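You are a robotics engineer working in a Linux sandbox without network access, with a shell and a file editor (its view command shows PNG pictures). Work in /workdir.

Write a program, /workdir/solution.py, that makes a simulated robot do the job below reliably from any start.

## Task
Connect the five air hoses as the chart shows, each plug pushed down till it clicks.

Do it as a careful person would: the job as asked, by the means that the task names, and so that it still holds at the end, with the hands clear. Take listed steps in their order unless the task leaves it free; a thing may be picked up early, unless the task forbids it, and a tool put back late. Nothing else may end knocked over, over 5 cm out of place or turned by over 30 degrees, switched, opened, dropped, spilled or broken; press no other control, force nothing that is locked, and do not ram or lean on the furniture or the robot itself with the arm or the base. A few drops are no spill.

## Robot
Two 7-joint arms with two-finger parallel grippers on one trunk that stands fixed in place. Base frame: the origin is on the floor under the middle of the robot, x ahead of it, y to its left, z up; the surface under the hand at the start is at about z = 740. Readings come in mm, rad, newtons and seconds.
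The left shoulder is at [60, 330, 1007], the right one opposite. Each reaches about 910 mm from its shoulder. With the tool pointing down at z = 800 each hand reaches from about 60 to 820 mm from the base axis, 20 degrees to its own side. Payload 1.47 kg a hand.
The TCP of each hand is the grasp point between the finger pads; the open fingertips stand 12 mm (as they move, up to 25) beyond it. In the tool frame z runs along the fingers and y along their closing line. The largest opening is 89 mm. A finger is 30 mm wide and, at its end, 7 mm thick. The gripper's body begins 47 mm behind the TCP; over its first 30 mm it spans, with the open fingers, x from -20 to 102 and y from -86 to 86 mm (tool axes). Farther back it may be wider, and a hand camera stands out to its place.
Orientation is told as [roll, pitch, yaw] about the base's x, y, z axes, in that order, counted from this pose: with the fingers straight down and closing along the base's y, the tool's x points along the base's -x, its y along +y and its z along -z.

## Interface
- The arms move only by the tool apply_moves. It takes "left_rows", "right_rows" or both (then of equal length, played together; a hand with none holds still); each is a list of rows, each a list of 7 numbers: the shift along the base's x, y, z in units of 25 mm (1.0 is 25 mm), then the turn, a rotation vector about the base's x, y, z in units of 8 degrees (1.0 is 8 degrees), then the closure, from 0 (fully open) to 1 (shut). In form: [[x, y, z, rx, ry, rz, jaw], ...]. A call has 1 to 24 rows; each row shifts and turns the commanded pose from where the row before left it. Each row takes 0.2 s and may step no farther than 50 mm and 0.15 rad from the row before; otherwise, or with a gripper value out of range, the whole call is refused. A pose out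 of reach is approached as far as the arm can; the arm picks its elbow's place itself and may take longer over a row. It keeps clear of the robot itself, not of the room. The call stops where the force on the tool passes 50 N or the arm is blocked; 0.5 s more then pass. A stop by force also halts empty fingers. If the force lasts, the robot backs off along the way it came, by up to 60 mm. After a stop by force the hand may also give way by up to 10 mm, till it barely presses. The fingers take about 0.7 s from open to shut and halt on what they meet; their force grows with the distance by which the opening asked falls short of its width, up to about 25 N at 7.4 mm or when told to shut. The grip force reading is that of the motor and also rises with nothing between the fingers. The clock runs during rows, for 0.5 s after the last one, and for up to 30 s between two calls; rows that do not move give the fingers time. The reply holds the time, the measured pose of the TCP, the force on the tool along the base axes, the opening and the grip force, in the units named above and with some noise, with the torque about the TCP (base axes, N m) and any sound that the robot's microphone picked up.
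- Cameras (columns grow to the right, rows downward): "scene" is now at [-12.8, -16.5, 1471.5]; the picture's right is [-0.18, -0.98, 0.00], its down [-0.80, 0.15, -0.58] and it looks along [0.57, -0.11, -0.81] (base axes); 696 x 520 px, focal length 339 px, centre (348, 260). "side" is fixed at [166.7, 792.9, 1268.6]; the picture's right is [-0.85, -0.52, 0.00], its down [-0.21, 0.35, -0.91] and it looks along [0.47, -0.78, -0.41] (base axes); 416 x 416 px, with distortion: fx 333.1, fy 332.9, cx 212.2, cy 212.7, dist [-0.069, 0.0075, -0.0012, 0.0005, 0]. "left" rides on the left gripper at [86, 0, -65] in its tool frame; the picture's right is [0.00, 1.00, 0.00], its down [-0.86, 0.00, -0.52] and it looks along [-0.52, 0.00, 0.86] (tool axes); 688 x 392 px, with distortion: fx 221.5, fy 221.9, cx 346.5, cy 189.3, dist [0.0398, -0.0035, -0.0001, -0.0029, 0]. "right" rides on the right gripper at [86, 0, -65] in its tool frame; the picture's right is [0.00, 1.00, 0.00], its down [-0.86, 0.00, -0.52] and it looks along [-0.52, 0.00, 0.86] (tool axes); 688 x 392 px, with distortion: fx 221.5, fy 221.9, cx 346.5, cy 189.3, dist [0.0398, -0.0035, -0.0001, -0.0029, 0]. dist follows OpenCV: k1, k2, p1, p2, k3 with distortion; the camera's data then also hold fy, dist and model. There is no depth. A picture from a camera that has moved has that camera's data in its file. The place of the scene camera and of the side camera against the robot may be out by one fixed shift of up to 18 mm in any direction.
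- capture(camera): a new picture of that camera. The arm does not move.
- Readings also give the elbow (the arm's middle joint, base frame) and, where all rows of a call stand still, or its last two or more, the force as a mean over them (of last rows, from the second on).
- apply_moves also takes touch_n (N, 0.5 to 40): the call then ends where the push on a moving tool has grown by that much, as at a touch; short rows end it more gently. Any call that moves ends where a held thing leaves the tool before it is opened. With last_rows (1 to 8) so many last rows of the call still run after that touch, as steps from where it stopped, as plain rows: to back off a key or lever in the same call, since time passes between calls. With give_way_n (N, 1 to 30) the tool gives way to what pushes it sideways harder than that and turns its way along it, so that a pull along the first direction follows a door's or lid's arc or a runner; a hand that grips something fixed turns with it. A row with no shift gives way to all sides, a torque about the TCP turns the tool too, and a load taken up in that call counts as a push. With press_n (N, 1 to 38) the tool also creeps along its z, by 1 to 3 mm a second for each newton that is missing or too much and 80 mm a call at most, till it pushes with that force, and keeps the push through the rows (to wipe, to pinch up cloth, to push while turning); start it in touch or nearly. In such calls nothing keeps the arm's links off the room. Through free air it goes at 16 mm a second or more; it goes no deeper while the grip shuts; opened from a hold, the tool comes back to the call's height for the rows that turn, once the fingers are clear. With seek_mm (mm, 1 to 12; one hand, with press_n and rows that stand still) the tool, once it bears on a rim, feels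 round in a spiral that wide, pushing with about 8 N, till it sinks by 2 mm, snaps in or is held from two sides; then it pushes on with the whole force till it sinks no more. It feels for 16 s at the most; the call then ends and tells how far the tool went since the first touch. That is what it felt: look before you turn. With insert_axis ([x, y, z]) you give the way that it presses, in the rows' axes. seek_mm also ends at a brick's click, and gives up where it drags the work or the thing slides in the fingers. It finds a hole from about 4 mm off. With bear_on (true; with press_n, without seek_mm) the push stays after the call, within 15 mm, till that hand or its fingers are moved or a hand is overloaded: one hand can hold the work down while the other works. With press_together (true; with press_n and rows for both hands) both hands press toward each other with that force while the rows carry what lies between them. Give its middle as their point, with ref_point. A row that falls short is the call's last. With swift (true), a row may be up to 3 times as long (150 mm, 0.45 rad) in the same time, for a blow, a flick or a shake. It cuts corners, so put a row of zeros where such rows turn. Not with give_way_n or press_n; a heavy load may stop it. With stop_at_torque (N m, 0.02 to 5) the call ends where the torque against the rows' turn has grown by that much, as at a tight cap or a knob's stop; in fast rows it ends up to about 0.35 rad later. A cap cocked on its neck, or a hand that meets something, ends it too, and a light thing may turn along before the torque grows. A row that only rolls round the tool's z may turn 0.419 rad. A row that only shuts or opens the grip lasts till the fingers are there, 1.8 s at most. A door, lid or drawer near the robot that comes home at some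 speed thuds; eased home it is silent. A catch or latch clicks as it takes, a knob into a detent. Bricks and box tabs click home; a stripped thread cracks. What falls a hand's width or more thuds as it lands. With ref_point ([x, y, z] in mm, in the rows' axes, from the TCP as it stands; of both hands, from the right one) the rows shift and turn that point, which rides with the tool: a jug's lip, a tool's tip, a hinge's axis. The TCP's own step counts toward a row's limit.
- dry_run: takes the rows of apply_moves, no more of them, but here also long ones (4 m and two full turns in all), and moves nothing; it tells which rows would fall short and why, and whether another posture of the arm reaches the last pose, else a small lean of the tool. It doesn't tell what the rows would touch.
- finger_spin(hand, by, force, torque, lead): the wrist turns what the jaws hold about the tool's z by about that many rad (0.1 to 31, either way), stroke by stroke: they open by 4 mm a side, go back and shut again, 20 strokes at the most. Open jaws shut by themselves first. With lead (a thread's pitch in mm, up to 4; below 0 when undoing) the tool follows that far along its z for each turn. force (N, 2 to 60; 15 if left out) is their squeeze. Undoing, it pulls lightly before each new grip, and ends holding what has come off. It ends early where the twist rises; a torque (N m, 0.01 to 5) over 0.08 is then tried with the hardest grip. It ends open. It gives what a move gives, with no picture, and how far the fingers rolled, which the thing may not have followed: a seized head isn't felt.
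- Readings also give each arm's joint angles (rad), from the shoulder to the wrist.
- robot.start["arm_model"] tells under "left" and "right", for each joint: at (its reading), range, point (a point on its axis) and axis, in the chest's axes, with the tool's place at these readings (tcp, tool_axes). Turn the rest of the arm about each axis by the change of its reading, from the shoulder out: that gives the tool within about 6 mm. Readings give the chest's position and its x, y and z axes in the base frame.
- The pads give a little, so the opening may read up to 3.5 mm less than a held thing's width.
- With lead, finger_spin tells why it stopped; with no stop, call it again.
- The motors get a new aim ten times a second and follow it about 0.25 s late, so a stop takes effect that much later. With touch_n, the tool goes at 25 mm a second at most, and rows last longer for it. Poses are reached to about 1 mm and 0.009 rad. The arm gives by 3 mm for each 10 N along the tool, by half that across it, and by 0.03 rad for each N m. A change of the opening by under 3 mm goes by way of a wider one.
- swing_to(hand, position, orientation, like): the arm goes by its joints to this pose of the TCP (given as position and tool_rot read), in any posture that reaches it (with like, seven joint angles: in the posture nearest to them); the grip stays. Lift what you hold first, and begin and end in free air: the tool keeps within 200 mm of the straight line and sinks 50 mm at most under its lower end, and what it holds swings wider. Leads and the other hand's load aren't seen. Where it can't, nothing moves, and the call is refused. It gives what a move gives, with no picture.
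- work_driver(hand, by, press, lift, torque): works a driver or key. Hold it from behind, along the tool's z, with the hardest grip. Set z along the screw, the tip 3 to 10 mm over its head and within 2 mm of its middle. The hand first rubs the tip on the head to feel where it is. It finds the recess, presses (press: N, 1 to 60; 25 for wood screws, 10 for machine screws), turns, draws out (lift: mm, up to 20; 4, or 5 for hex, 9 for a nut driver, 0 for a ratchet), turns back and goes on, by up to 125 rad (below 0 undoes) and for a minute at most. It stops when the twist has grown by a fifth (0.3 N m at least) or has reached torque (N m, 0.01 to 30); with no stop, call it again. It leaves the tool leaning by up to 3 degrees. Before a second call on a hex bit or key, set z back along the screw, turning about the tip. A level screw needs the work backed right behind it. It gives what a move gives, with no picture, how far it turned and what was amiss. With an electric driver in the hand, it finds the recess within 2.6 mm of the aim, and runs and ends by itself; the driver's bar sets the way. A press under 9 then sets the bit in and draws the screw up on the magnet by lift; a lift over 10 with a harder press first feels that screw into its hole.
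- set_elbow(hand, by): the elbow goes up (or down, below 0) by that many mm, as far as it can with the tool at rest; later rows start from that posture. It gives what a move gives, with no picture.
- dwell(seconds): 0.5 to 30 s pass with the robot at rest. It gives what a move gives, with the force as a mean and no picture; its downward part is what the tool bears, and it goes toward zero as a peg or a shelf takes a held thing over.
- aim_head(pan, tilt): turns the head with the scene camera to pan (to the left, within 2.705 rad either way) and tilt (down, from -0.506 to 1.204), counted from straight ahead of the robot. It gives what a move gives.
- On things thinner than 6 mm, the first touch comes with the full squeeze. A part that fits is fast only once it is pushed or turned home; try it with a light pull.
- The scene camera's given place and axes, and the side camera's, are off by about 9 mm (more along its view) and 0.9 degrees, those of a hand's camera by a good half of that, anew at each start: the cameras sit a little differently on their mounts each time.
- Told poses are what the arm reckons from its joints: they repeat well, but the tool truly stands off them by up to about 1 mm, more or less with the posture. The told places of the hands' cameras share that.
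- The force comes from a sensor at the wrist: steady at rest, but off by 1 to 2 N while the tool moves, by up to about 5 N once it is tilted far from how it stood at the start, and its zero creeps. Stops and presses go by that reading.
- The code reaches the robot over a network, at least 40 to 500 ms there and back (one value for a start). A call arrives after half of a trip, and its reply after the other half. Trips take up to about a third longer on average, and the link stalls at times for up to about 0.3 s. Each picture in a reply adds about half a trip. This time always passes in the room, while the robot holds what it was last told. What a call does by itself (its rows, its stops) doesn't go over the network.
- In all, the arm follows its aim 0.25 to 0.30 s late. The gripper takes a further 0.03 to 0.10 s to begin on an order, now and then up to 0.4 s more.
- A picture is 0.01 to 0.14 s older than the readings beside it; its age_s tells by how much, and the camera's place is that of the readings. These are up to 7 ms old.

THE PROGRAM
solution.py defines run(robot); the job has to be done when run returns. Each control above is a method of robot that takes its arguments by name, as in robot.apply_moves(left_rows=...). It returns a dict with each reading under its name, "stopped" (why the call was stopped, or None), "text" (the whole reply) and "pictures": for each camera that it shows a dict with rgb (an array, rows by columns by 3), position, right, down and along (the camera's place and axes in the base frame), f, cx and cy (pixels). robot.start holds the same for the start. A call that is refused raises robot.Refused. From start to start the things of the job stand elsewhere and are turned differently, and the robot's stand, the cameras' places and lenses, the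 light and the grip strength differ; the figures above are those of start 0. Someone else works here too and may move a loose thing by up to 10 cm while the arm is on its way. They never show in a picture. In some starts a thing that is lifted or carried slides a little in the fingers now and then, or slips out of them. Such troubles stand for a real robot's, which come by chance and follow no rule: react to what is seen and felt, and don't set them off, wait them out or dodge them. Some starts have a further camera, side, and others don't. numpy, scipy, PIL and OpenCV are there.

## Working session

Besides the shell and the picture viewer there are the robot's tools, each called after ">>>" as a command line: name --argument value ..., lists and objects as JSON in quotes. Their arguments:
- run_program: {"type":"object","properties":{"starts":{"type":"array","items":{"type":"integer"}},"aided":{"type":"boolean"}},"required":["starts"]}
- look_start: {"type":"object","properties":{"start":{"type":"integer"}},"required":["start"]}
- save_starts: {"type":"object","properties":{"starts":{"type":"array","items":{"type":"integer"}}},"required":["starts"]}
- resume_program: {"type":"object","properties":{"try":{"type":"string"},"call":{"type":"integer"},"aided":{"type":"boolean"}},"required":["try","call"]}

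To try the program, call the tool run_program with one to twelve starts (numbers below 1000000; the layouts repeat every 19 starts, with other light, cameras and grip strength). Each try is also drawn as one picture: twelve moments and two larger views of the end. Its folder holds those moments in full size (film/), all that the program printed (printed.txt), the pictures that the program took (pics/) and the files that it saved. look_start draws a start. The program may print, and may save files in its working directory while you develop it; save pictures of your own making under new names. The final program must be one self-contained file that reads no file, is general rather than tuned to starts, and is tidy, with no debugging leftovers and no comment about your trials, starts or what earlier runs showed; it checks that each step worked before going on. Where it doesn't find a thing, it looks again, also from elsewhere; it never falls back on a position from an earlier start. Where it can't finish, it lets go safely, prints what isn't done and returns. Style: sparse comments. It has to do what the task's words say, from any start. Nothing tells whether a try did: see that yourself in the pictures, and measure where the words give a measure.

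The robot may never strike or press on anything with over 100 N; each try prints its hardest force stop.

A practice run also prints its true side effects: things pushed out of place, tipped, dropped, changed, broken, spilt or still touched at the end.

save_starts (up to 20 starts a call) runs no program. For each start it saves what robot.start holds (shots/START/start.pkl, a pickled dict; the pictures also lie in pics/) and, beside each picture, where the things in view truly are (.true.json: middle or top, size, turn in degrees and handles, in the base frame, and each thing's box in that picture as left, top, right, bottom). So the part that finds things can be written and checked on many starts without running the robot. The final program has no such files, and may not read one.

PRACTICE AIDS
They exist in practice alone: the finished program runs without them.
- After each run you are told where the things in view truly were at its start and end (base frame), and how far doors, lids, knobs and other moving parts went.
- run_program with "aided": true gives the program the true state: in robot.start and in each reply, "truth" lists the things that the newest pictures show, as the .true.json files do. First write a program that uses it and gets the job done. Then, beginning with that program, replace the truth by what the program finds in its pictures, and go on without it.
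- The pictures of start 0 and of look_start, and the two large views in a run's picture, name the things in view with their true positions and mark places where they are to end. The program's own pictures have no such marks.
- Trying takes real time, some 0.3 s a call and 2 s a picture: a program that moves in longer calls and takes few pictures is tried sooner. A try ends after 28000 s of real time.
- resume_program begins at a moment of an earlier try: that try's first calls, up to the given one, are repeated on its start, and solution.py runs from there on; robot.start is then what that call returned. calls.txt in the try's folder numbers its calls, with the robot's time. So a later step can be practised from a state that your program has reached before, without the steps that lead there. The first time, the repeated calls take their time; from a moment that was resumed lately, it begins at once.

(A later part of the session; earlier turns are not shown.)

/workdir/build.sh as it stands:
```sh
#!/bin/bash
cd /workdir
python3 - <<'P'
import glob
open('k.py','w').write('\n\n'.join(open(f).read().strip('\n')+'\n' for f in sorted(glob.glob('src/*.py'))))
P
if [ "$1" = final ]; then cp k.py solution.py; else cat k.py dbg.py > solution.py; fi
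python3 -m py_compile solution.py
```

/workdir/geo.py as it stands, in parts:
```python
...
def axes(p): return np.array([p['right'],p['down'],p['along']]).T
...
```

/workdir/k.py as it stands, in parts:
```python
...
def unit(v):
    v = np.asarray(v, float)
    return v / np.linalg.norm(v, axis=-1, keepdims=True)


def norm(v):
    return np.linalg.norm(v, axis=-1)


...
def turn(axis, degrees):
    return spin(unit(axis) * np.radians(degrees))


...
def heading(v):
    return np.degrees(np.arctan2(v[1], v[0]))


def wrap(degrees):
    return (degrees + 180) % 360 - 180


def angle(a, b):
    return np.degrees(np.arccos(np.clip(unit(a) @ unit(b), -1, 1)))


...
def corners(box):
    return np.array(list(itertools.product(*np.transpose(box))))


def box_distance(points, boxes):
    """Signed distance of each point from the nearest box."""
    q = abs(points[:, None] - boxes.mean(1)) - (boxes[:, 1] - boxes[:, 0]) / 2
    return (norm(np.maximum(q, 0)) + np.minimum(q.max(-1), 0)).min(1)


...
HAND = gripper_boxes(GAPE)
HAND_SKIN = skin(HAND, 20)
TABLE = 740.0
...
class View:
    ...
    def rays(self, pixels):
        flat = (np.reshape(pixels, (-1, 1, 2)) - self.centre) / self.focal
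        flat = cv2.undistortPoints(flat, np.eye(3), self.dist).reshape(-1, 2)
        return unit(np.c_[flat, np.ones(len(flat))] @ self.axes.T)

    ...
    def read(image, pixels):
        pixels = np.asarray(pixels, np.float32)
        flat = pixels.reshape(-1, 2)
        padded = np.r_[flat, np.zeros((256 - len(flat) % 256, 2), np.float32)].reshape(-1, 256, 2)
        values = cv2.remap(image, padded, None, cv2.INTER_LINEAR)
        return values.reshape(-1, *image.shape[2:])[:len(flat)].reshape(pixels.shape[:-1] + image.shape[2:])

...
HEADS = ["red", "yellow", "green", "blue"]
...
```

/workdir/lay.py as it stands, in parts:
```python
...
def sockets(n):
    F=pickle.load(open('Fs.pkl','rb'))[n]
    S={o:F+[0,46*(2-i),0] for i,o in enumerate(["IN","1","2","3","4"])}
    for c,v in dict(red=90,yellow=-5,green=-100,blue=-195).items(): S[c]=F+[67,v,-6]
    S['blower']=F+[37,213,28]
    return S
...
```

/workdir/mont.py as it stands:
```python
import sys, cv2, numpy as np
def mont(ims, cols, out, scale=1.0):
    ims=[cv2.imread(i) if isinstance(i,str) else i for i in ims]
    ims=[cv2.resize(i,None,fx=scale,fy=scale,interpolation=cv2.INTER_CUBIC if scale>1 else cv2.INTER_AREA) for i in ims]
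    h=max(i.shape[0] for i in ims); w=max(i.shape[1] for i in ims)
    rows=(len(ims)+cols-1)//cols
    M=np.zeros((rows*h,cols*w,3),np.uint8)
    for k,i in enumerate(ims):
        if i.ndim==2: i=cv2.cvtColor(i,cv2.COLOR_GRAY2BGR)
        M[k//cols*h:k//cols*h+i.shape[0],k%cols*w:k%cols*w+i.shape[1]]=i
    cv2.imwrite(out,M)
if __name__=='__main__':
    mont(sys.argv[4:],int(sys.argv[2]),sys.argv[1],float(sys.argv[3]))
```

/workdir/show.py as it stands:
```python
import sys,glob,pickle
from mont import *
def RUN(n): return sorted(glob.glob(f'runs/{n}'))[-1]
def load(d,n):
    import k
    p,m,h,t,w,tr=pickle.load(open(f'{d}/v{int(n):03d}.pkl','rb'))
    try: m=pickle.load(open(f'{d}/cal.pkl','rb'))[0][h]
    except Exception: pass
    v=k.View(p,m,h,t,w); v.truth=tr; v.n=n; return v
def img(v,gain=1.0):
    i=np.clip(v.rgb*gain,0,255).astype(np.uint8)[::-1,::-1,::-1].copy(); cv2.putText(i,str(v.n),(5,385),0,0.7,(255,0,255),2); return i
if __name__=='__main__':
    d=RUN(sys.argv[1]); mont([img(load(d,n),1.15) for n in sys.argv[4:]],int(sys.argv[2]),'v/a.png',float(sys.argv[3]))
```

View /workdir/v/a.png

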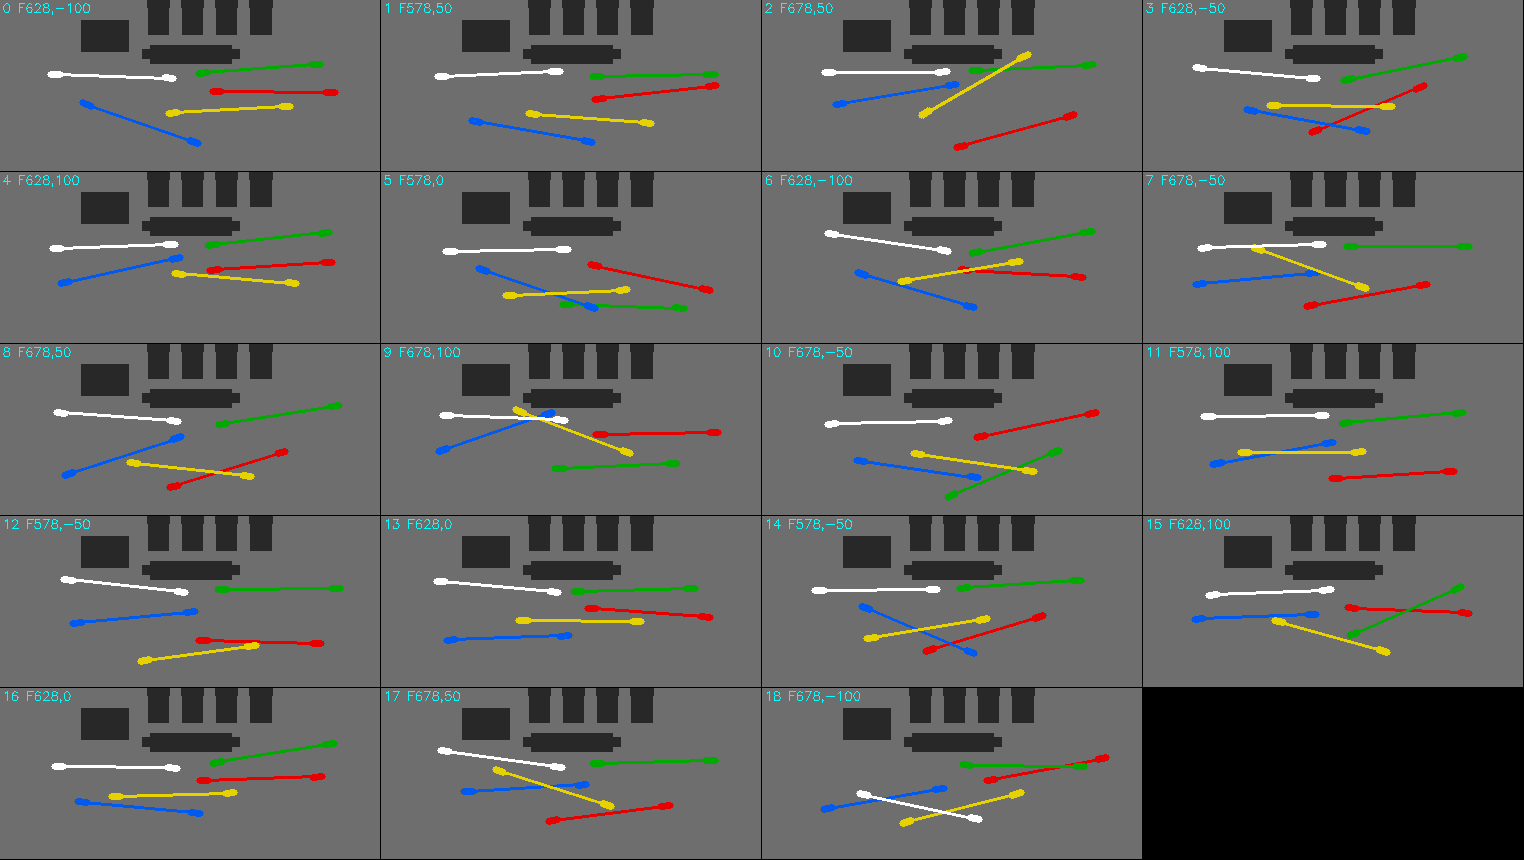

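```bash
cd /workdir && cp -r src src_v1 && cat > src/g_bench.py <<'P'
def arch(a, b):
    """Points along a hose that stands between two sockets, each with how little it gives way."""
    t = np.linspace(0, 1, 60)[:, None]
    curves = [a + (b - a) * t * t * (3 - 2 * t) + 4 * height * t * (1 - t) * Z for height in range(20, 170, 5)]
    curve = min(curves, key=lambda c: abs(norm(np.diff(c, axis=0)).sum() - 330))
    return np.c_[curve, np.interp(np.minimum(norm(curve - a), norm(curve - b)), [30, 45, 100], [4, 0.6, 0.1])]


def crowding(points, p, R, margin):
    """How deep weighted points come within margin of the hand."""
    return np.maximum(margin - box_distance((points[:, :3] - p) @ R, HAND), 0) @ points[:, 3]


class Bench:
    """The fixed things, in axes that run from the manifold to the heads, to the left, and up."""

    def __init__(self, sockets):
        self.sockets = sockets
        left = unit((sockets["IN"] - sockets["4"]) * [1, 1, 0])
        self.axes = np.array([np.cross(left, Z), left, Z]).T
        self.origin = np.r_[sockets["2"][:2], TABLE]
        self.front = heading(-self.axes[:, 0])
        self.leans = self.front + np.arange(-60, 61, 10)
        self.arches = {}
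        self.boxes = [self.box("2", (-35, 15), (-112, 112), 0), self.box("2", (-22, 2), (-135, 135), -27),
                      self.box("blower", (-39, 45), (-39, 92), 0)]
        for head in HEADS:
            self.boxes += [self.box(head, (-23, 102), (-28, 28), 0), self.box(head, (52, 118), (-31, 31), 98)]

    def local(self, points):
        return (points - self.origin) @ self.axes

    def world(self, *local):
        return self.origin + self.axes @ local

    def box(self, socket, deep, wide, above):
        u, v, z = self.local(self.sockets[socket])
        return (u + deep[0], v + wide[0], -50), (u + deep[1], v + wide[1], z + above)

    def distance(self, points):
        return box_distance(self.local(np.reshape(points, (-1, 3))), np.array(self.boxes))

    def clearance(self, p, R):
        return self.distance(p + HAND_SKIN @ R.T).min()

    def hindrance(self, p, R):
        """A cost for the hand's coming close to the fixed things and the hoses that stand."""
        return 25 * max(0, 4 - self.clearance(p, R)) + sum(crowding(a, p, R, 12) for a in self.arches.values())
P
cat > src/f_pzchart.py <<'P'
def labels(view, colour):
    """Middle and length, in pixels, of the long solid patches of one colour."""
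    mask = cv2.morphologyEx(np.uint8(view[colour] * view["clear"] > 0.5), cv2.MORPH_CLOSE, np.ones((3, 3)))
    for contour in cv2.findContours(mask, cv2.RETR_EXTERNAL, cv2.CHAIN_APPROX_SIMPLE)[0]:
        middle, size, _ = cv2.minAreaRect(contour)
        short, long = sorted(size)
        if long > 25 and 2.5 * short < long < 14 * short and cv2.contourArea(contour) > 0.6 * long * short:
            yield (*middle, long)


def read_chart(view):
    """The colours on the chart's lines for outlets 1 to 4: four like labels, one under the other."""
    for four in itertools.product(*(labels(view, colour) for colour in HEADS)):
        four = np.array(four)
        order = np.argsort(-view.rays(four[:, :2])[:, 2])
        steps, length = np.diff(four[order, :2], axis=0), four[:, 2].mean()
        step = steps.mean(0)
        if norm(steps - step).max() < 0.3 * norm(step) < 0.15 * length and np.ptp(four[:, 2]) < 0.35 * length:
            return tuple(HEADS[i] for i in order)
    return None
P
cat > src/i_plan.py <<'P'
SLANT = 33.0
IN_HAND = turn(Y, SLANT) @ np.array([Z, -Y, X]).T
FINGERTIPS = np.r_[corners(HAND[0]), corners(HAND[5])]


def hold(depth):
    """Where in the hand a plug's middle is when the fingertips' corner reaches depth past its axis."""
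    return np.array([-15, 0, 25.2]) + IN_HAND @ [7.5, 0, depth]


def hand_pose(key, held=hold(9), roll=0.0):
    """The hand's pose for a key: a held plug's middle, its pin's heading, and its pin's dip."""
    R = turn(Z, key[3]) @ turn(Y, key[4]) @ turn(X, roll) @ IN_HAND.T
    return key[:3] - R @ held, R


def upright(place, height, lean):
    return np.r_[place + height * Z, lean, 90]


class Grasp:
    """A hold on the back of a plug by the fingertips' corner, which leaves its front free."""

    def __init__(self, plug, roll):
        self.plug, self.roll = plug, roll
        self.key = np.r_[plug.middle, heading(plug.axis), np.degrees(np.arcsin(-plug.axis[2]))]
        for depth in np.arange(12, 5.9, -0.25):
            self.held = hold(depth)
            p, R = self.pick = hand_pose(self.key, self.held, roll)
            self.room = (p + FINGERTIPS @ R.T)[:, 2].min() - TABLE
            if self.room > 0.7:
                break

    def path(self, route):
        """The hand's poses from the pick through the route's keys."""
        keys = np.c_[[self.key, *route], self.roll * (np.arange(len(route) + 1) < 2)]
        keys[:, 3] = np.unwrap(keys[:, 3], period=360)
        poses = []
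        for a, b in zip(keys, keys[1:]):
            n = int(np.ceil(max(norm((b - a)[:3]) / 80, norm((b - a)[3:]) / 25, 1)))
            poses += [hand_pose(k, self.held, k[5]) for k in np.linspace(a, b, n + 1)[1:]]
        return poses


class Hose:
    def __init__(self, colour, *sockets):
        self.colour, self.sockets = colour, sockets
        self.open = list(sockets)
        self.near = None
        self.failed = []


def in_order(hoses, bench):
    """The order in which the hoses that already stand are least in the hand's way."""
    arches = {hose: arch(*(bench.sockets[s] for s in hose.sockets)) for hose in hoses}
    cost = {}
    for name, place in bench.sockets.items():
        poses = [hand_pose(upright(place, 12, lean)) for lean in bench.leans]
        cost[name] = {hose: np.array([crowding(arches[hose], *pose, 12) for pose in poses]) for hose in hoses}
        cost[name][None] = [bench.hindrance(*pose) for pose in poses] + abs(bench.leans - bench.front) / 10
    return min(itertools.permutations(hoses), key=lambda order: sum(
        sum(cost[name][before] for before in (None, *order[:i])).min()
        for i, hose in enumerate(order) for name in hose.sockets))


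def entries(bench, socket):
    """The best ways in to a socket from in front of the manifold, as (cost, key there, key over the socket)."""
    found = []
    _, v, z = bench.local(socket)
    for lean in bench.leans:
        last = upright(socket, 45, lean)
        cost = abs(lean - bench.front) / 5 + bench.hindrance(*hand_pose(upright(socket, 12, lean)))
        ways = []
        for aside in range(-200, 201, 50):
            gate = upright(bench.world(-75, v + aside, z), 60, lean)
            brushed = np.mean([bench.hindrance(*hand_pose(k)) for k in np.linspace(gate, last, 6)])
            ways.append((cost + brushed + abs(aside) / 20, gate, last))
        found += sorted(ways, key=lambda way: way[0])[:5]
    return found


def trail(tail, routes):
    """Where each route drags a hose's loose end, and how far it shoves it instead."""
    tails, shoved = np.full(len(routes), complex(*tail[:2])), 0
    for i in range(routes.shape[1] - 1):
        for keys in np.linspace(routes[:, i], routes[:, i + 1], 14):
            held, way = keys[:, 0] + 1j * keys[:, 1], keys[:, 3]
            reach = np.interp(keys[:, 4], [15, 57, 90], [295, 255, 210])
            gap, towards = np.minimum(abs(tails - held), reach), np.angle(tails - held, deg=True)
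            past_hand = way + np.clip((towards - way) % 360, 40, 320)
            tails = held + np.maximum(gap, reach - 45) * np.exp(1j * np.radians(past_hand))
            shoved = shoved + abs(held + gap * np.exp(1j * np.radians(towards)) - tails)
    return np.c_[tails.real, tails.imag, np.full(len(tails), TABLE + 10)], shoved


def routes(bench, hose, grasp, tail, ways_in):
    """Costs, routes and where they leave the other end: best in front of the socket that it is for."""
    socket = bench.sockets[hose.open[0]]
    other = next(bench.sockets[s] for s in hose.sockets if s != hose.open[0])
    lifted = grasp.key + [0, 0, 65, 0, np.clip(60 - grasp.key[4], 0, 15)]
    detours = [bench.world(u, v, 80) for u in (-100, -170, -240) for v in range(-450, 451, 75) if tail is not None]
    costs, found = [], []
    for cost, gate, last in ways_in:
        turned = np.r_[0, 0, 0, lifted[3] + wrap(gate[3] - lifted[3]) - gate[3], 0]
        for via in [(lifted + gate + turned) / 2] + [np.r_[place, lifted[3], 57] for place in detours]:
            costs.append(cost)
            found.append([lifted, via, gate + turned, last + turned])
    found = np.array(found)
    costs = costs + norm(np.diff(found, axis=1)).sum(1) / 25
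    if tail is None:
        taut = np.maximum(norm(found[:, 1:, :2] - other[:2]) - 205, 0).max(1)
        return zip(costs + taut, found, [grasp.plug.middle] * len(found))
    tails, shoved = trail(tail, found)
    goal = bench.front + np.clip(wrap(heading(other - socket) - bench.front), -35, 35)
    astray = wrap(heading((tails - socket).T) - goal)
    cramped = np.maximum(bench.local(tails)[:, 0] + 95, 0)
    return zip(costs + shoved / 4 + astray ** 2 / 40 + cramped, found, tails)


def plans(bench, hose, ends, litter):
    """Ways to bring a loose plug to the hose's next socket, as (cost, grasp, route, loose end), best first."""
    ways_in = entries(bench, bench.sockets[hose.open[0]])
    found = []
    for plug in ends:
        others = [p.middle for p in ends if p is not plug] + [plug.middle - 300 * plug.axis]
        for roll in (0, -25, 25, -50, 50, -85, 85):
            grasp = Grasp(plug, roll)
            if (roll and grasp.room < 0.7) or bench.clearance(*grasp.pick) < -1:
                continue
            cost = bench.hindrance(*grasp.pick) + crowding(litter, *grasp.pick, 4) + abs(roll) / 3
            cost += sum(60 if g.roll == roll else 30 for g in hose.failed if norm(g.plug.middle - plug.middle) < 20)
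            tail = others[0] if len(hose.open) == 2 else None
            found += [(cost + more, grasp, *rest) for more, *rest in routes(bench, hose, grasp, tail, ways_in)]
    return sorted(found, key=lambda plan: plan[0])
P
./build.sh; cat > t4.py <<'P'
import k,time
from lay import *
from show import *
np.set_printoptions(precision=0,suppress=True,linewidth=200)
d=RUN('006*')
import os
print([(n,k.read_chart(load(d,n)) is not None) for n in (2,4,9,12,15,18,19,22,25,30,33,36,39,40,43,46,106,165,224,282,341)], k.read_chart(load(d,106)))
b=k.Bench(sockets(16))
H=[k.Hose(c,c,str(i+1)) for i,c in enumerate(['green','red','blue','yellow'])]+[k.Hose('white','blower','IN')]
t=time.time(); O=k.in_order(H,b); print([h.colour for h in O],time.time()-t)
for h in O:
    for s in h.sockets:
        t=time.time(); E=k.entries(b,b.sockets[s]); 
        print(s,np.array([e[0] for e in E[::5]]), np.array([b.local(e[1][:3])[1]-b.local(b.sockets[s])[1] for e in E[::5]]),round(time.time()-t,1))
    b.arches[h.colour]=k.arch(*(b.sockets[s] for s in h.sockets))
print(b.leans,len(k.HAND_SKIN),[a[:,2].max().round() for a in b.arches.values()])
P
python3 t4.py
```

```text
[(2, False), (4, False), (9, False), (12, False), (15, False), (18, False), (19, False), (22, False), (25, False), (30, False), (33, False), (36, False), (39, False), (40, False), (43, False), (46, False), (106, False), (165, False), (224, False), (282, False), (341, False)] None
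['yellow', 'red', 'green', 'blue', 'white'] 0.09487509727478027
yellow [28. 26. 24. 22. 20. 18. 16. 18. 20. 22. 24. 26. 28.] [0. 0. 0. 0. 0. 0. 0. 0. 0. 0. 0. 0. 0.] 0.2
4 [28. 26. 24. 22. 20. 18. 16. 18. 20. 22. 24. 26. 28.] [0. 0. 0. 0. 0. 0. 0. 0. 0. 0. 0. 0. 0.] 0.2
red [425. 151.  24.  22.  20.  18.  16.  18.  20.  22.  24.  26.  73.] [0. 0. 0. 0. 0. 0. 0. 0. 0. 0. 0. 0. 0.] 0.3
2 [28. 26. 24. 22. 20. 18. 16. 18. 20. 22. 30. 41. 59.] [0. 0. 0. 0. 0. 0. 0. 0. 0. 0. 0. 0. 0.] 0.3
green [415. 340. 168. 140. 124. 111. 103.  95.  80.  80.  71.  36.  30.] [-200.  100.    0.    0.    0.    0. -150. -100. -100.  -50.  -50.  -50.  -50.] 0.3
1 [ 28.  26.  24.  22.  20.  18.  16.  19.  28.  50.  97. 150. 146.] [0. 0. 0. 0. 0. 0. 0. 0. 0. 0. 0. 0. 0.] 0.3
blue [283. 172.  26.  22.  20.  18.  16.  18.  20.  22.  24.  26.  28.] [0. 0. 0. 0. 0. 0. 0. 0. 0. 0. 0. 0. 0.] 0.4
3 [190. 175. 110.  49.  25.  18.  16.  19.  28.  50.  97. 150. 146.] [0. 0. 0. 0. 0. 0. 0. 0. 0. 0. 0. 0. 0.] 0.4
blower [28. 26. 24. 22. 20. 18. 16. 18. 20. 22. 24. 26. 28.] [0. 0. 0. 0. 0. 0. 0. 0. 0. 0. 0. 0. 0.] 0.4
IN [ 28.  26.  24.  22.  20.  18.  16.  18.  22.  40. 104. 186. 192.] [0. 0. 0. 0. 0. 0. 0. 0. 0. 0. 0. 0. 0.] 0.4
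[-240. -230. -220. -210. -200. -190. -180. -170. -160. -150. -140. -130. -120.] 384 [np.float64(915.0), np.float64(915.0), np.float64(895.0), np.float64(895.0), np.float64(928.0)]
```

```bash
cd /workdir && cat > t5.py <<'P'
import k,time
from show import *
d=RUN('006*')
for n in (30,106,341):
    v=load(d,n)
    for c in k.HEADS: print(n,c,np.round(list(k.labels(v,c))).tolist())
v=load(d,106)
mont([img(load(d,30)),img(v)]+[cv2.cvtColor((v[c]*v['clear']*255).astype(np.uint8)[::-1,::-1],8) for c in ('red','yellow')],2,'v/a.png')
P
python3 t5.py
```

```text
30 red [[557.0, 299.0, 97.0]]
30 yellow [[548.0, 240.0, 105.0], [118.0, 120.0, 35.0]]
30 green []
30 blue [[550.0, 269.0, 106.0], [105.0, 168.0, 156.0]]
106 red [[544.0, 217.0, 75.0]]
106 yellow [[551.0, 178.0, 79.0]]
106 green []
106 blue [[548.0, 198.0, 77.0]]
341 red [[540.0, 218.0, 74.0]]
341 yellow [[546.0, 180.0, 77.0], [309.0, 181.0, 31.0]]
341 green []
341 blue [[543.0, 200.0, 74.0]]
```

View /workdir/v/a.png

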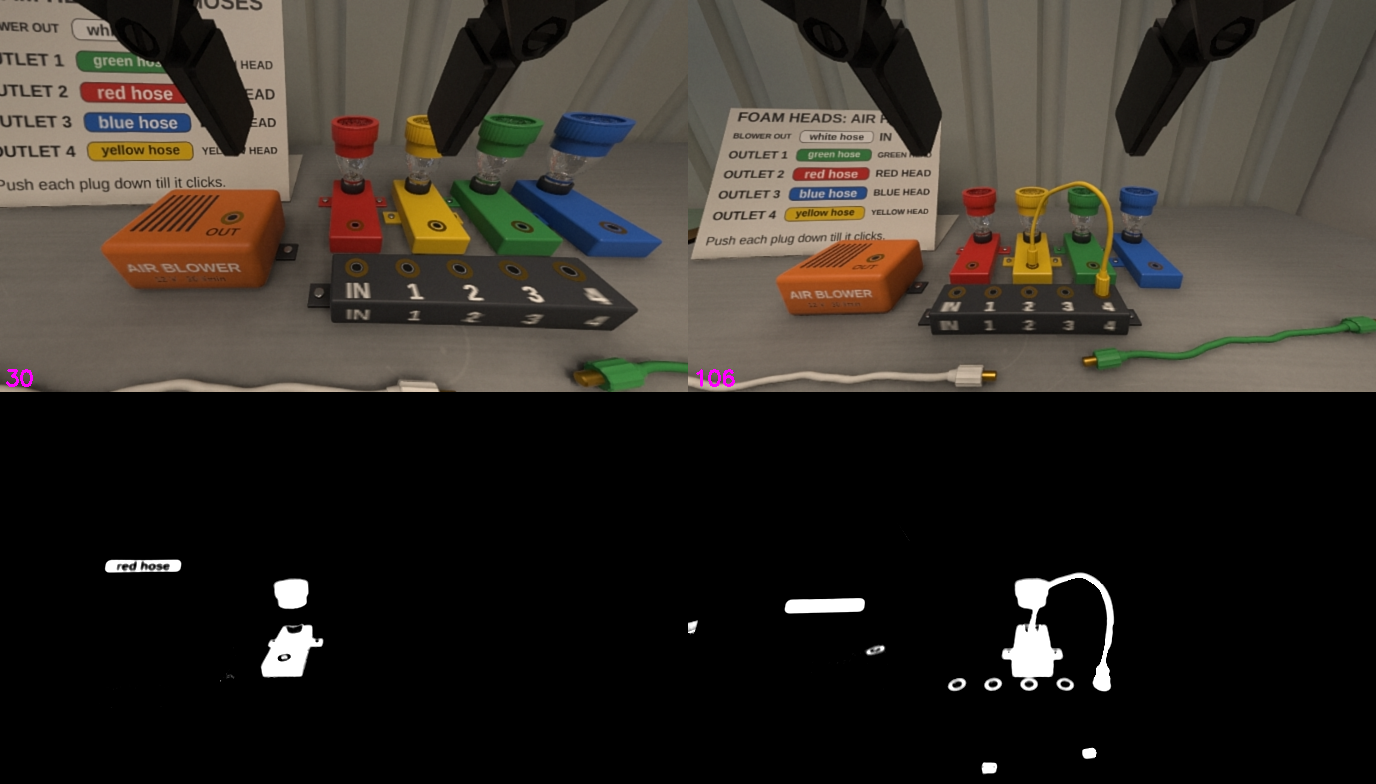

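```bash
cd /workdir && python3 - <<'P'
import re
def sub(f,a,b):
    s=open(f).read(); assert a in s,(f,a); open(f,'w').write(s.replace(a,b))
sub('src/f_pzchart.py','> 0.5), cv2.MORPH_CLOSE, np.ones((3, 3)))','> 0.25), cv2.MORPH_CLOSE, np.ones((5, 5)))')
sub('src/g_bench.py','max(0, 4 - self','max(0, 3 - self')
sub('src/i_plan.py','''    return min(itertools.permutations(hoses), key=lambda order: sum(
        sum(cost[name][before] for before in (None, *order[:i])).min()
        for i, hose in enumerate(order) for name in hose.sockets))
''','''    climb = {(a, b): max(0, arches[a][:, 2].max() - arches[b][:, 2].max())
             * (norm(arches[a][:, None, :2] - arches[b][:, :2]).min() < 10) for a in hoses for b in hoses}

    def total(order):
        reach = [sum(cost[name][before] for before in (None, *order[:i])).min()
                 for i, hose in enumerate(order) for name in hose.sockets]
        return sum(reach) + 2 * sum(climb[pair] for pair in itertools.combinations(order, 2))

    return min(itertools.permutations(hoses), key=total)
''')
sub('src/i_plan.py','are least in the hand\'s way."""','are least in the way of the hand and the next hose."""')
P
cat > ed.py <<'P'
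def sub(f,a,b):
    f=f if '.' in f else __import__('glob').glob(f'src/*{f}*.py')[0]
    s=open(f).read(); assert s.count(a)==1,(f,s.count(a),a); open(f,'w').write(s.replace(a,b))
P
./build.sh; python3 t4.py
```

```text
[(2, False), (4, False), (9, False), (12, False), (15, False), (18, False), (19, False), (22, False), (25, False), (30, False), (33, False), (36, False), (39, False), (40, False), (43, False), (46, False), (106, True), (165, True), (224, True), (282, True), (341, True)] ('green', 'red', 'blue', 'yellow')
['green', 'blue', 'yellow', 'red', 'white'] 0.11955404281616211
green [12. 10.  8.  6.  4.  2.  0.  2.  4.  6.  8. 10. 12.] [0. 0. 0. 0. 0. 0. 0. 0. 0. 0. 0. 0. 0.] 0.3
1 [12. 10.  8.  6.  4.  2.  0.  2.  4.  6.  8. 10. 12.] [0. 0. 0. 0. 0. 0. 0. 0. 0. 0. 0. 0. 0.] 0.3
blue [21. 10.  8.  6.  4.  2.  0.  2.  4.  6.  8. 10. 12.] [0. 0. 0. 0. 0. 0. 0. 0. 0. 0. 0. 0. 0.] 0.3
3 [49. 32. 23.  7.  4.  2.  0.  2.  4.  6.  8. 10. 12.] [0. 0. 0. 0. 0. 0. 0. 0. 0. 0. 0. 0. 0.] 0.3
yellow [ 80.  73.  69.  69.  80. 104. 106. 117. 121. 116. 135. 147. 171.] [  0.   0.   0. 100.   0.   0.   0.   0.   0.   0.   0.  50.  50.] 0.4
4 [157. 153.  95.  39.  17.   5.   0.   2.   4.   6.   8.  10.  12.] [0. 0. 0. 0. 0. 0. 0. 0. 0. 0. 0. 0. 0.] 0.4
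red [400. 126.   8.   6.   5.  16.  20.  38.  43.  47.  63.  80. 306.] [ 0.  0.  0.  0.  0.  0.  0.  0.  0.  0. 50. 50. 50.] 0.4
2 [150. 153.  95.  39.  17.   5.   0.   2.   7.  24.  88. 169. 176.] [0. 0. 0. 0. 0. 0. 0. 0. 0. 0. 0. 0. 0.] 0.4
blower [12. 10.  8.  6.  4.  2.  0.  2.  4.  6.  8. 10. 12.] [0. 0. 0. 0. 0. 0. 0. 0. 0. 0. 0. 0. 0.] 0.5
IN [ 12.  10.   8.   6.   4.   2.   0.   2.   7.  25.  88. 170. 177.] [0. 0. 0. 0. 0. 0. 0. 0. 0. 0. 0. 0. 0.] 0.5
[-240. -230. -220. -210. -200. -190. -180. -170. -160. -150. -140. -130. -120.] 384 [np.float64(895.0), np.float64(895.0), np.float64(915.0), np.float64(915.0), np.float64(928.0)]
```

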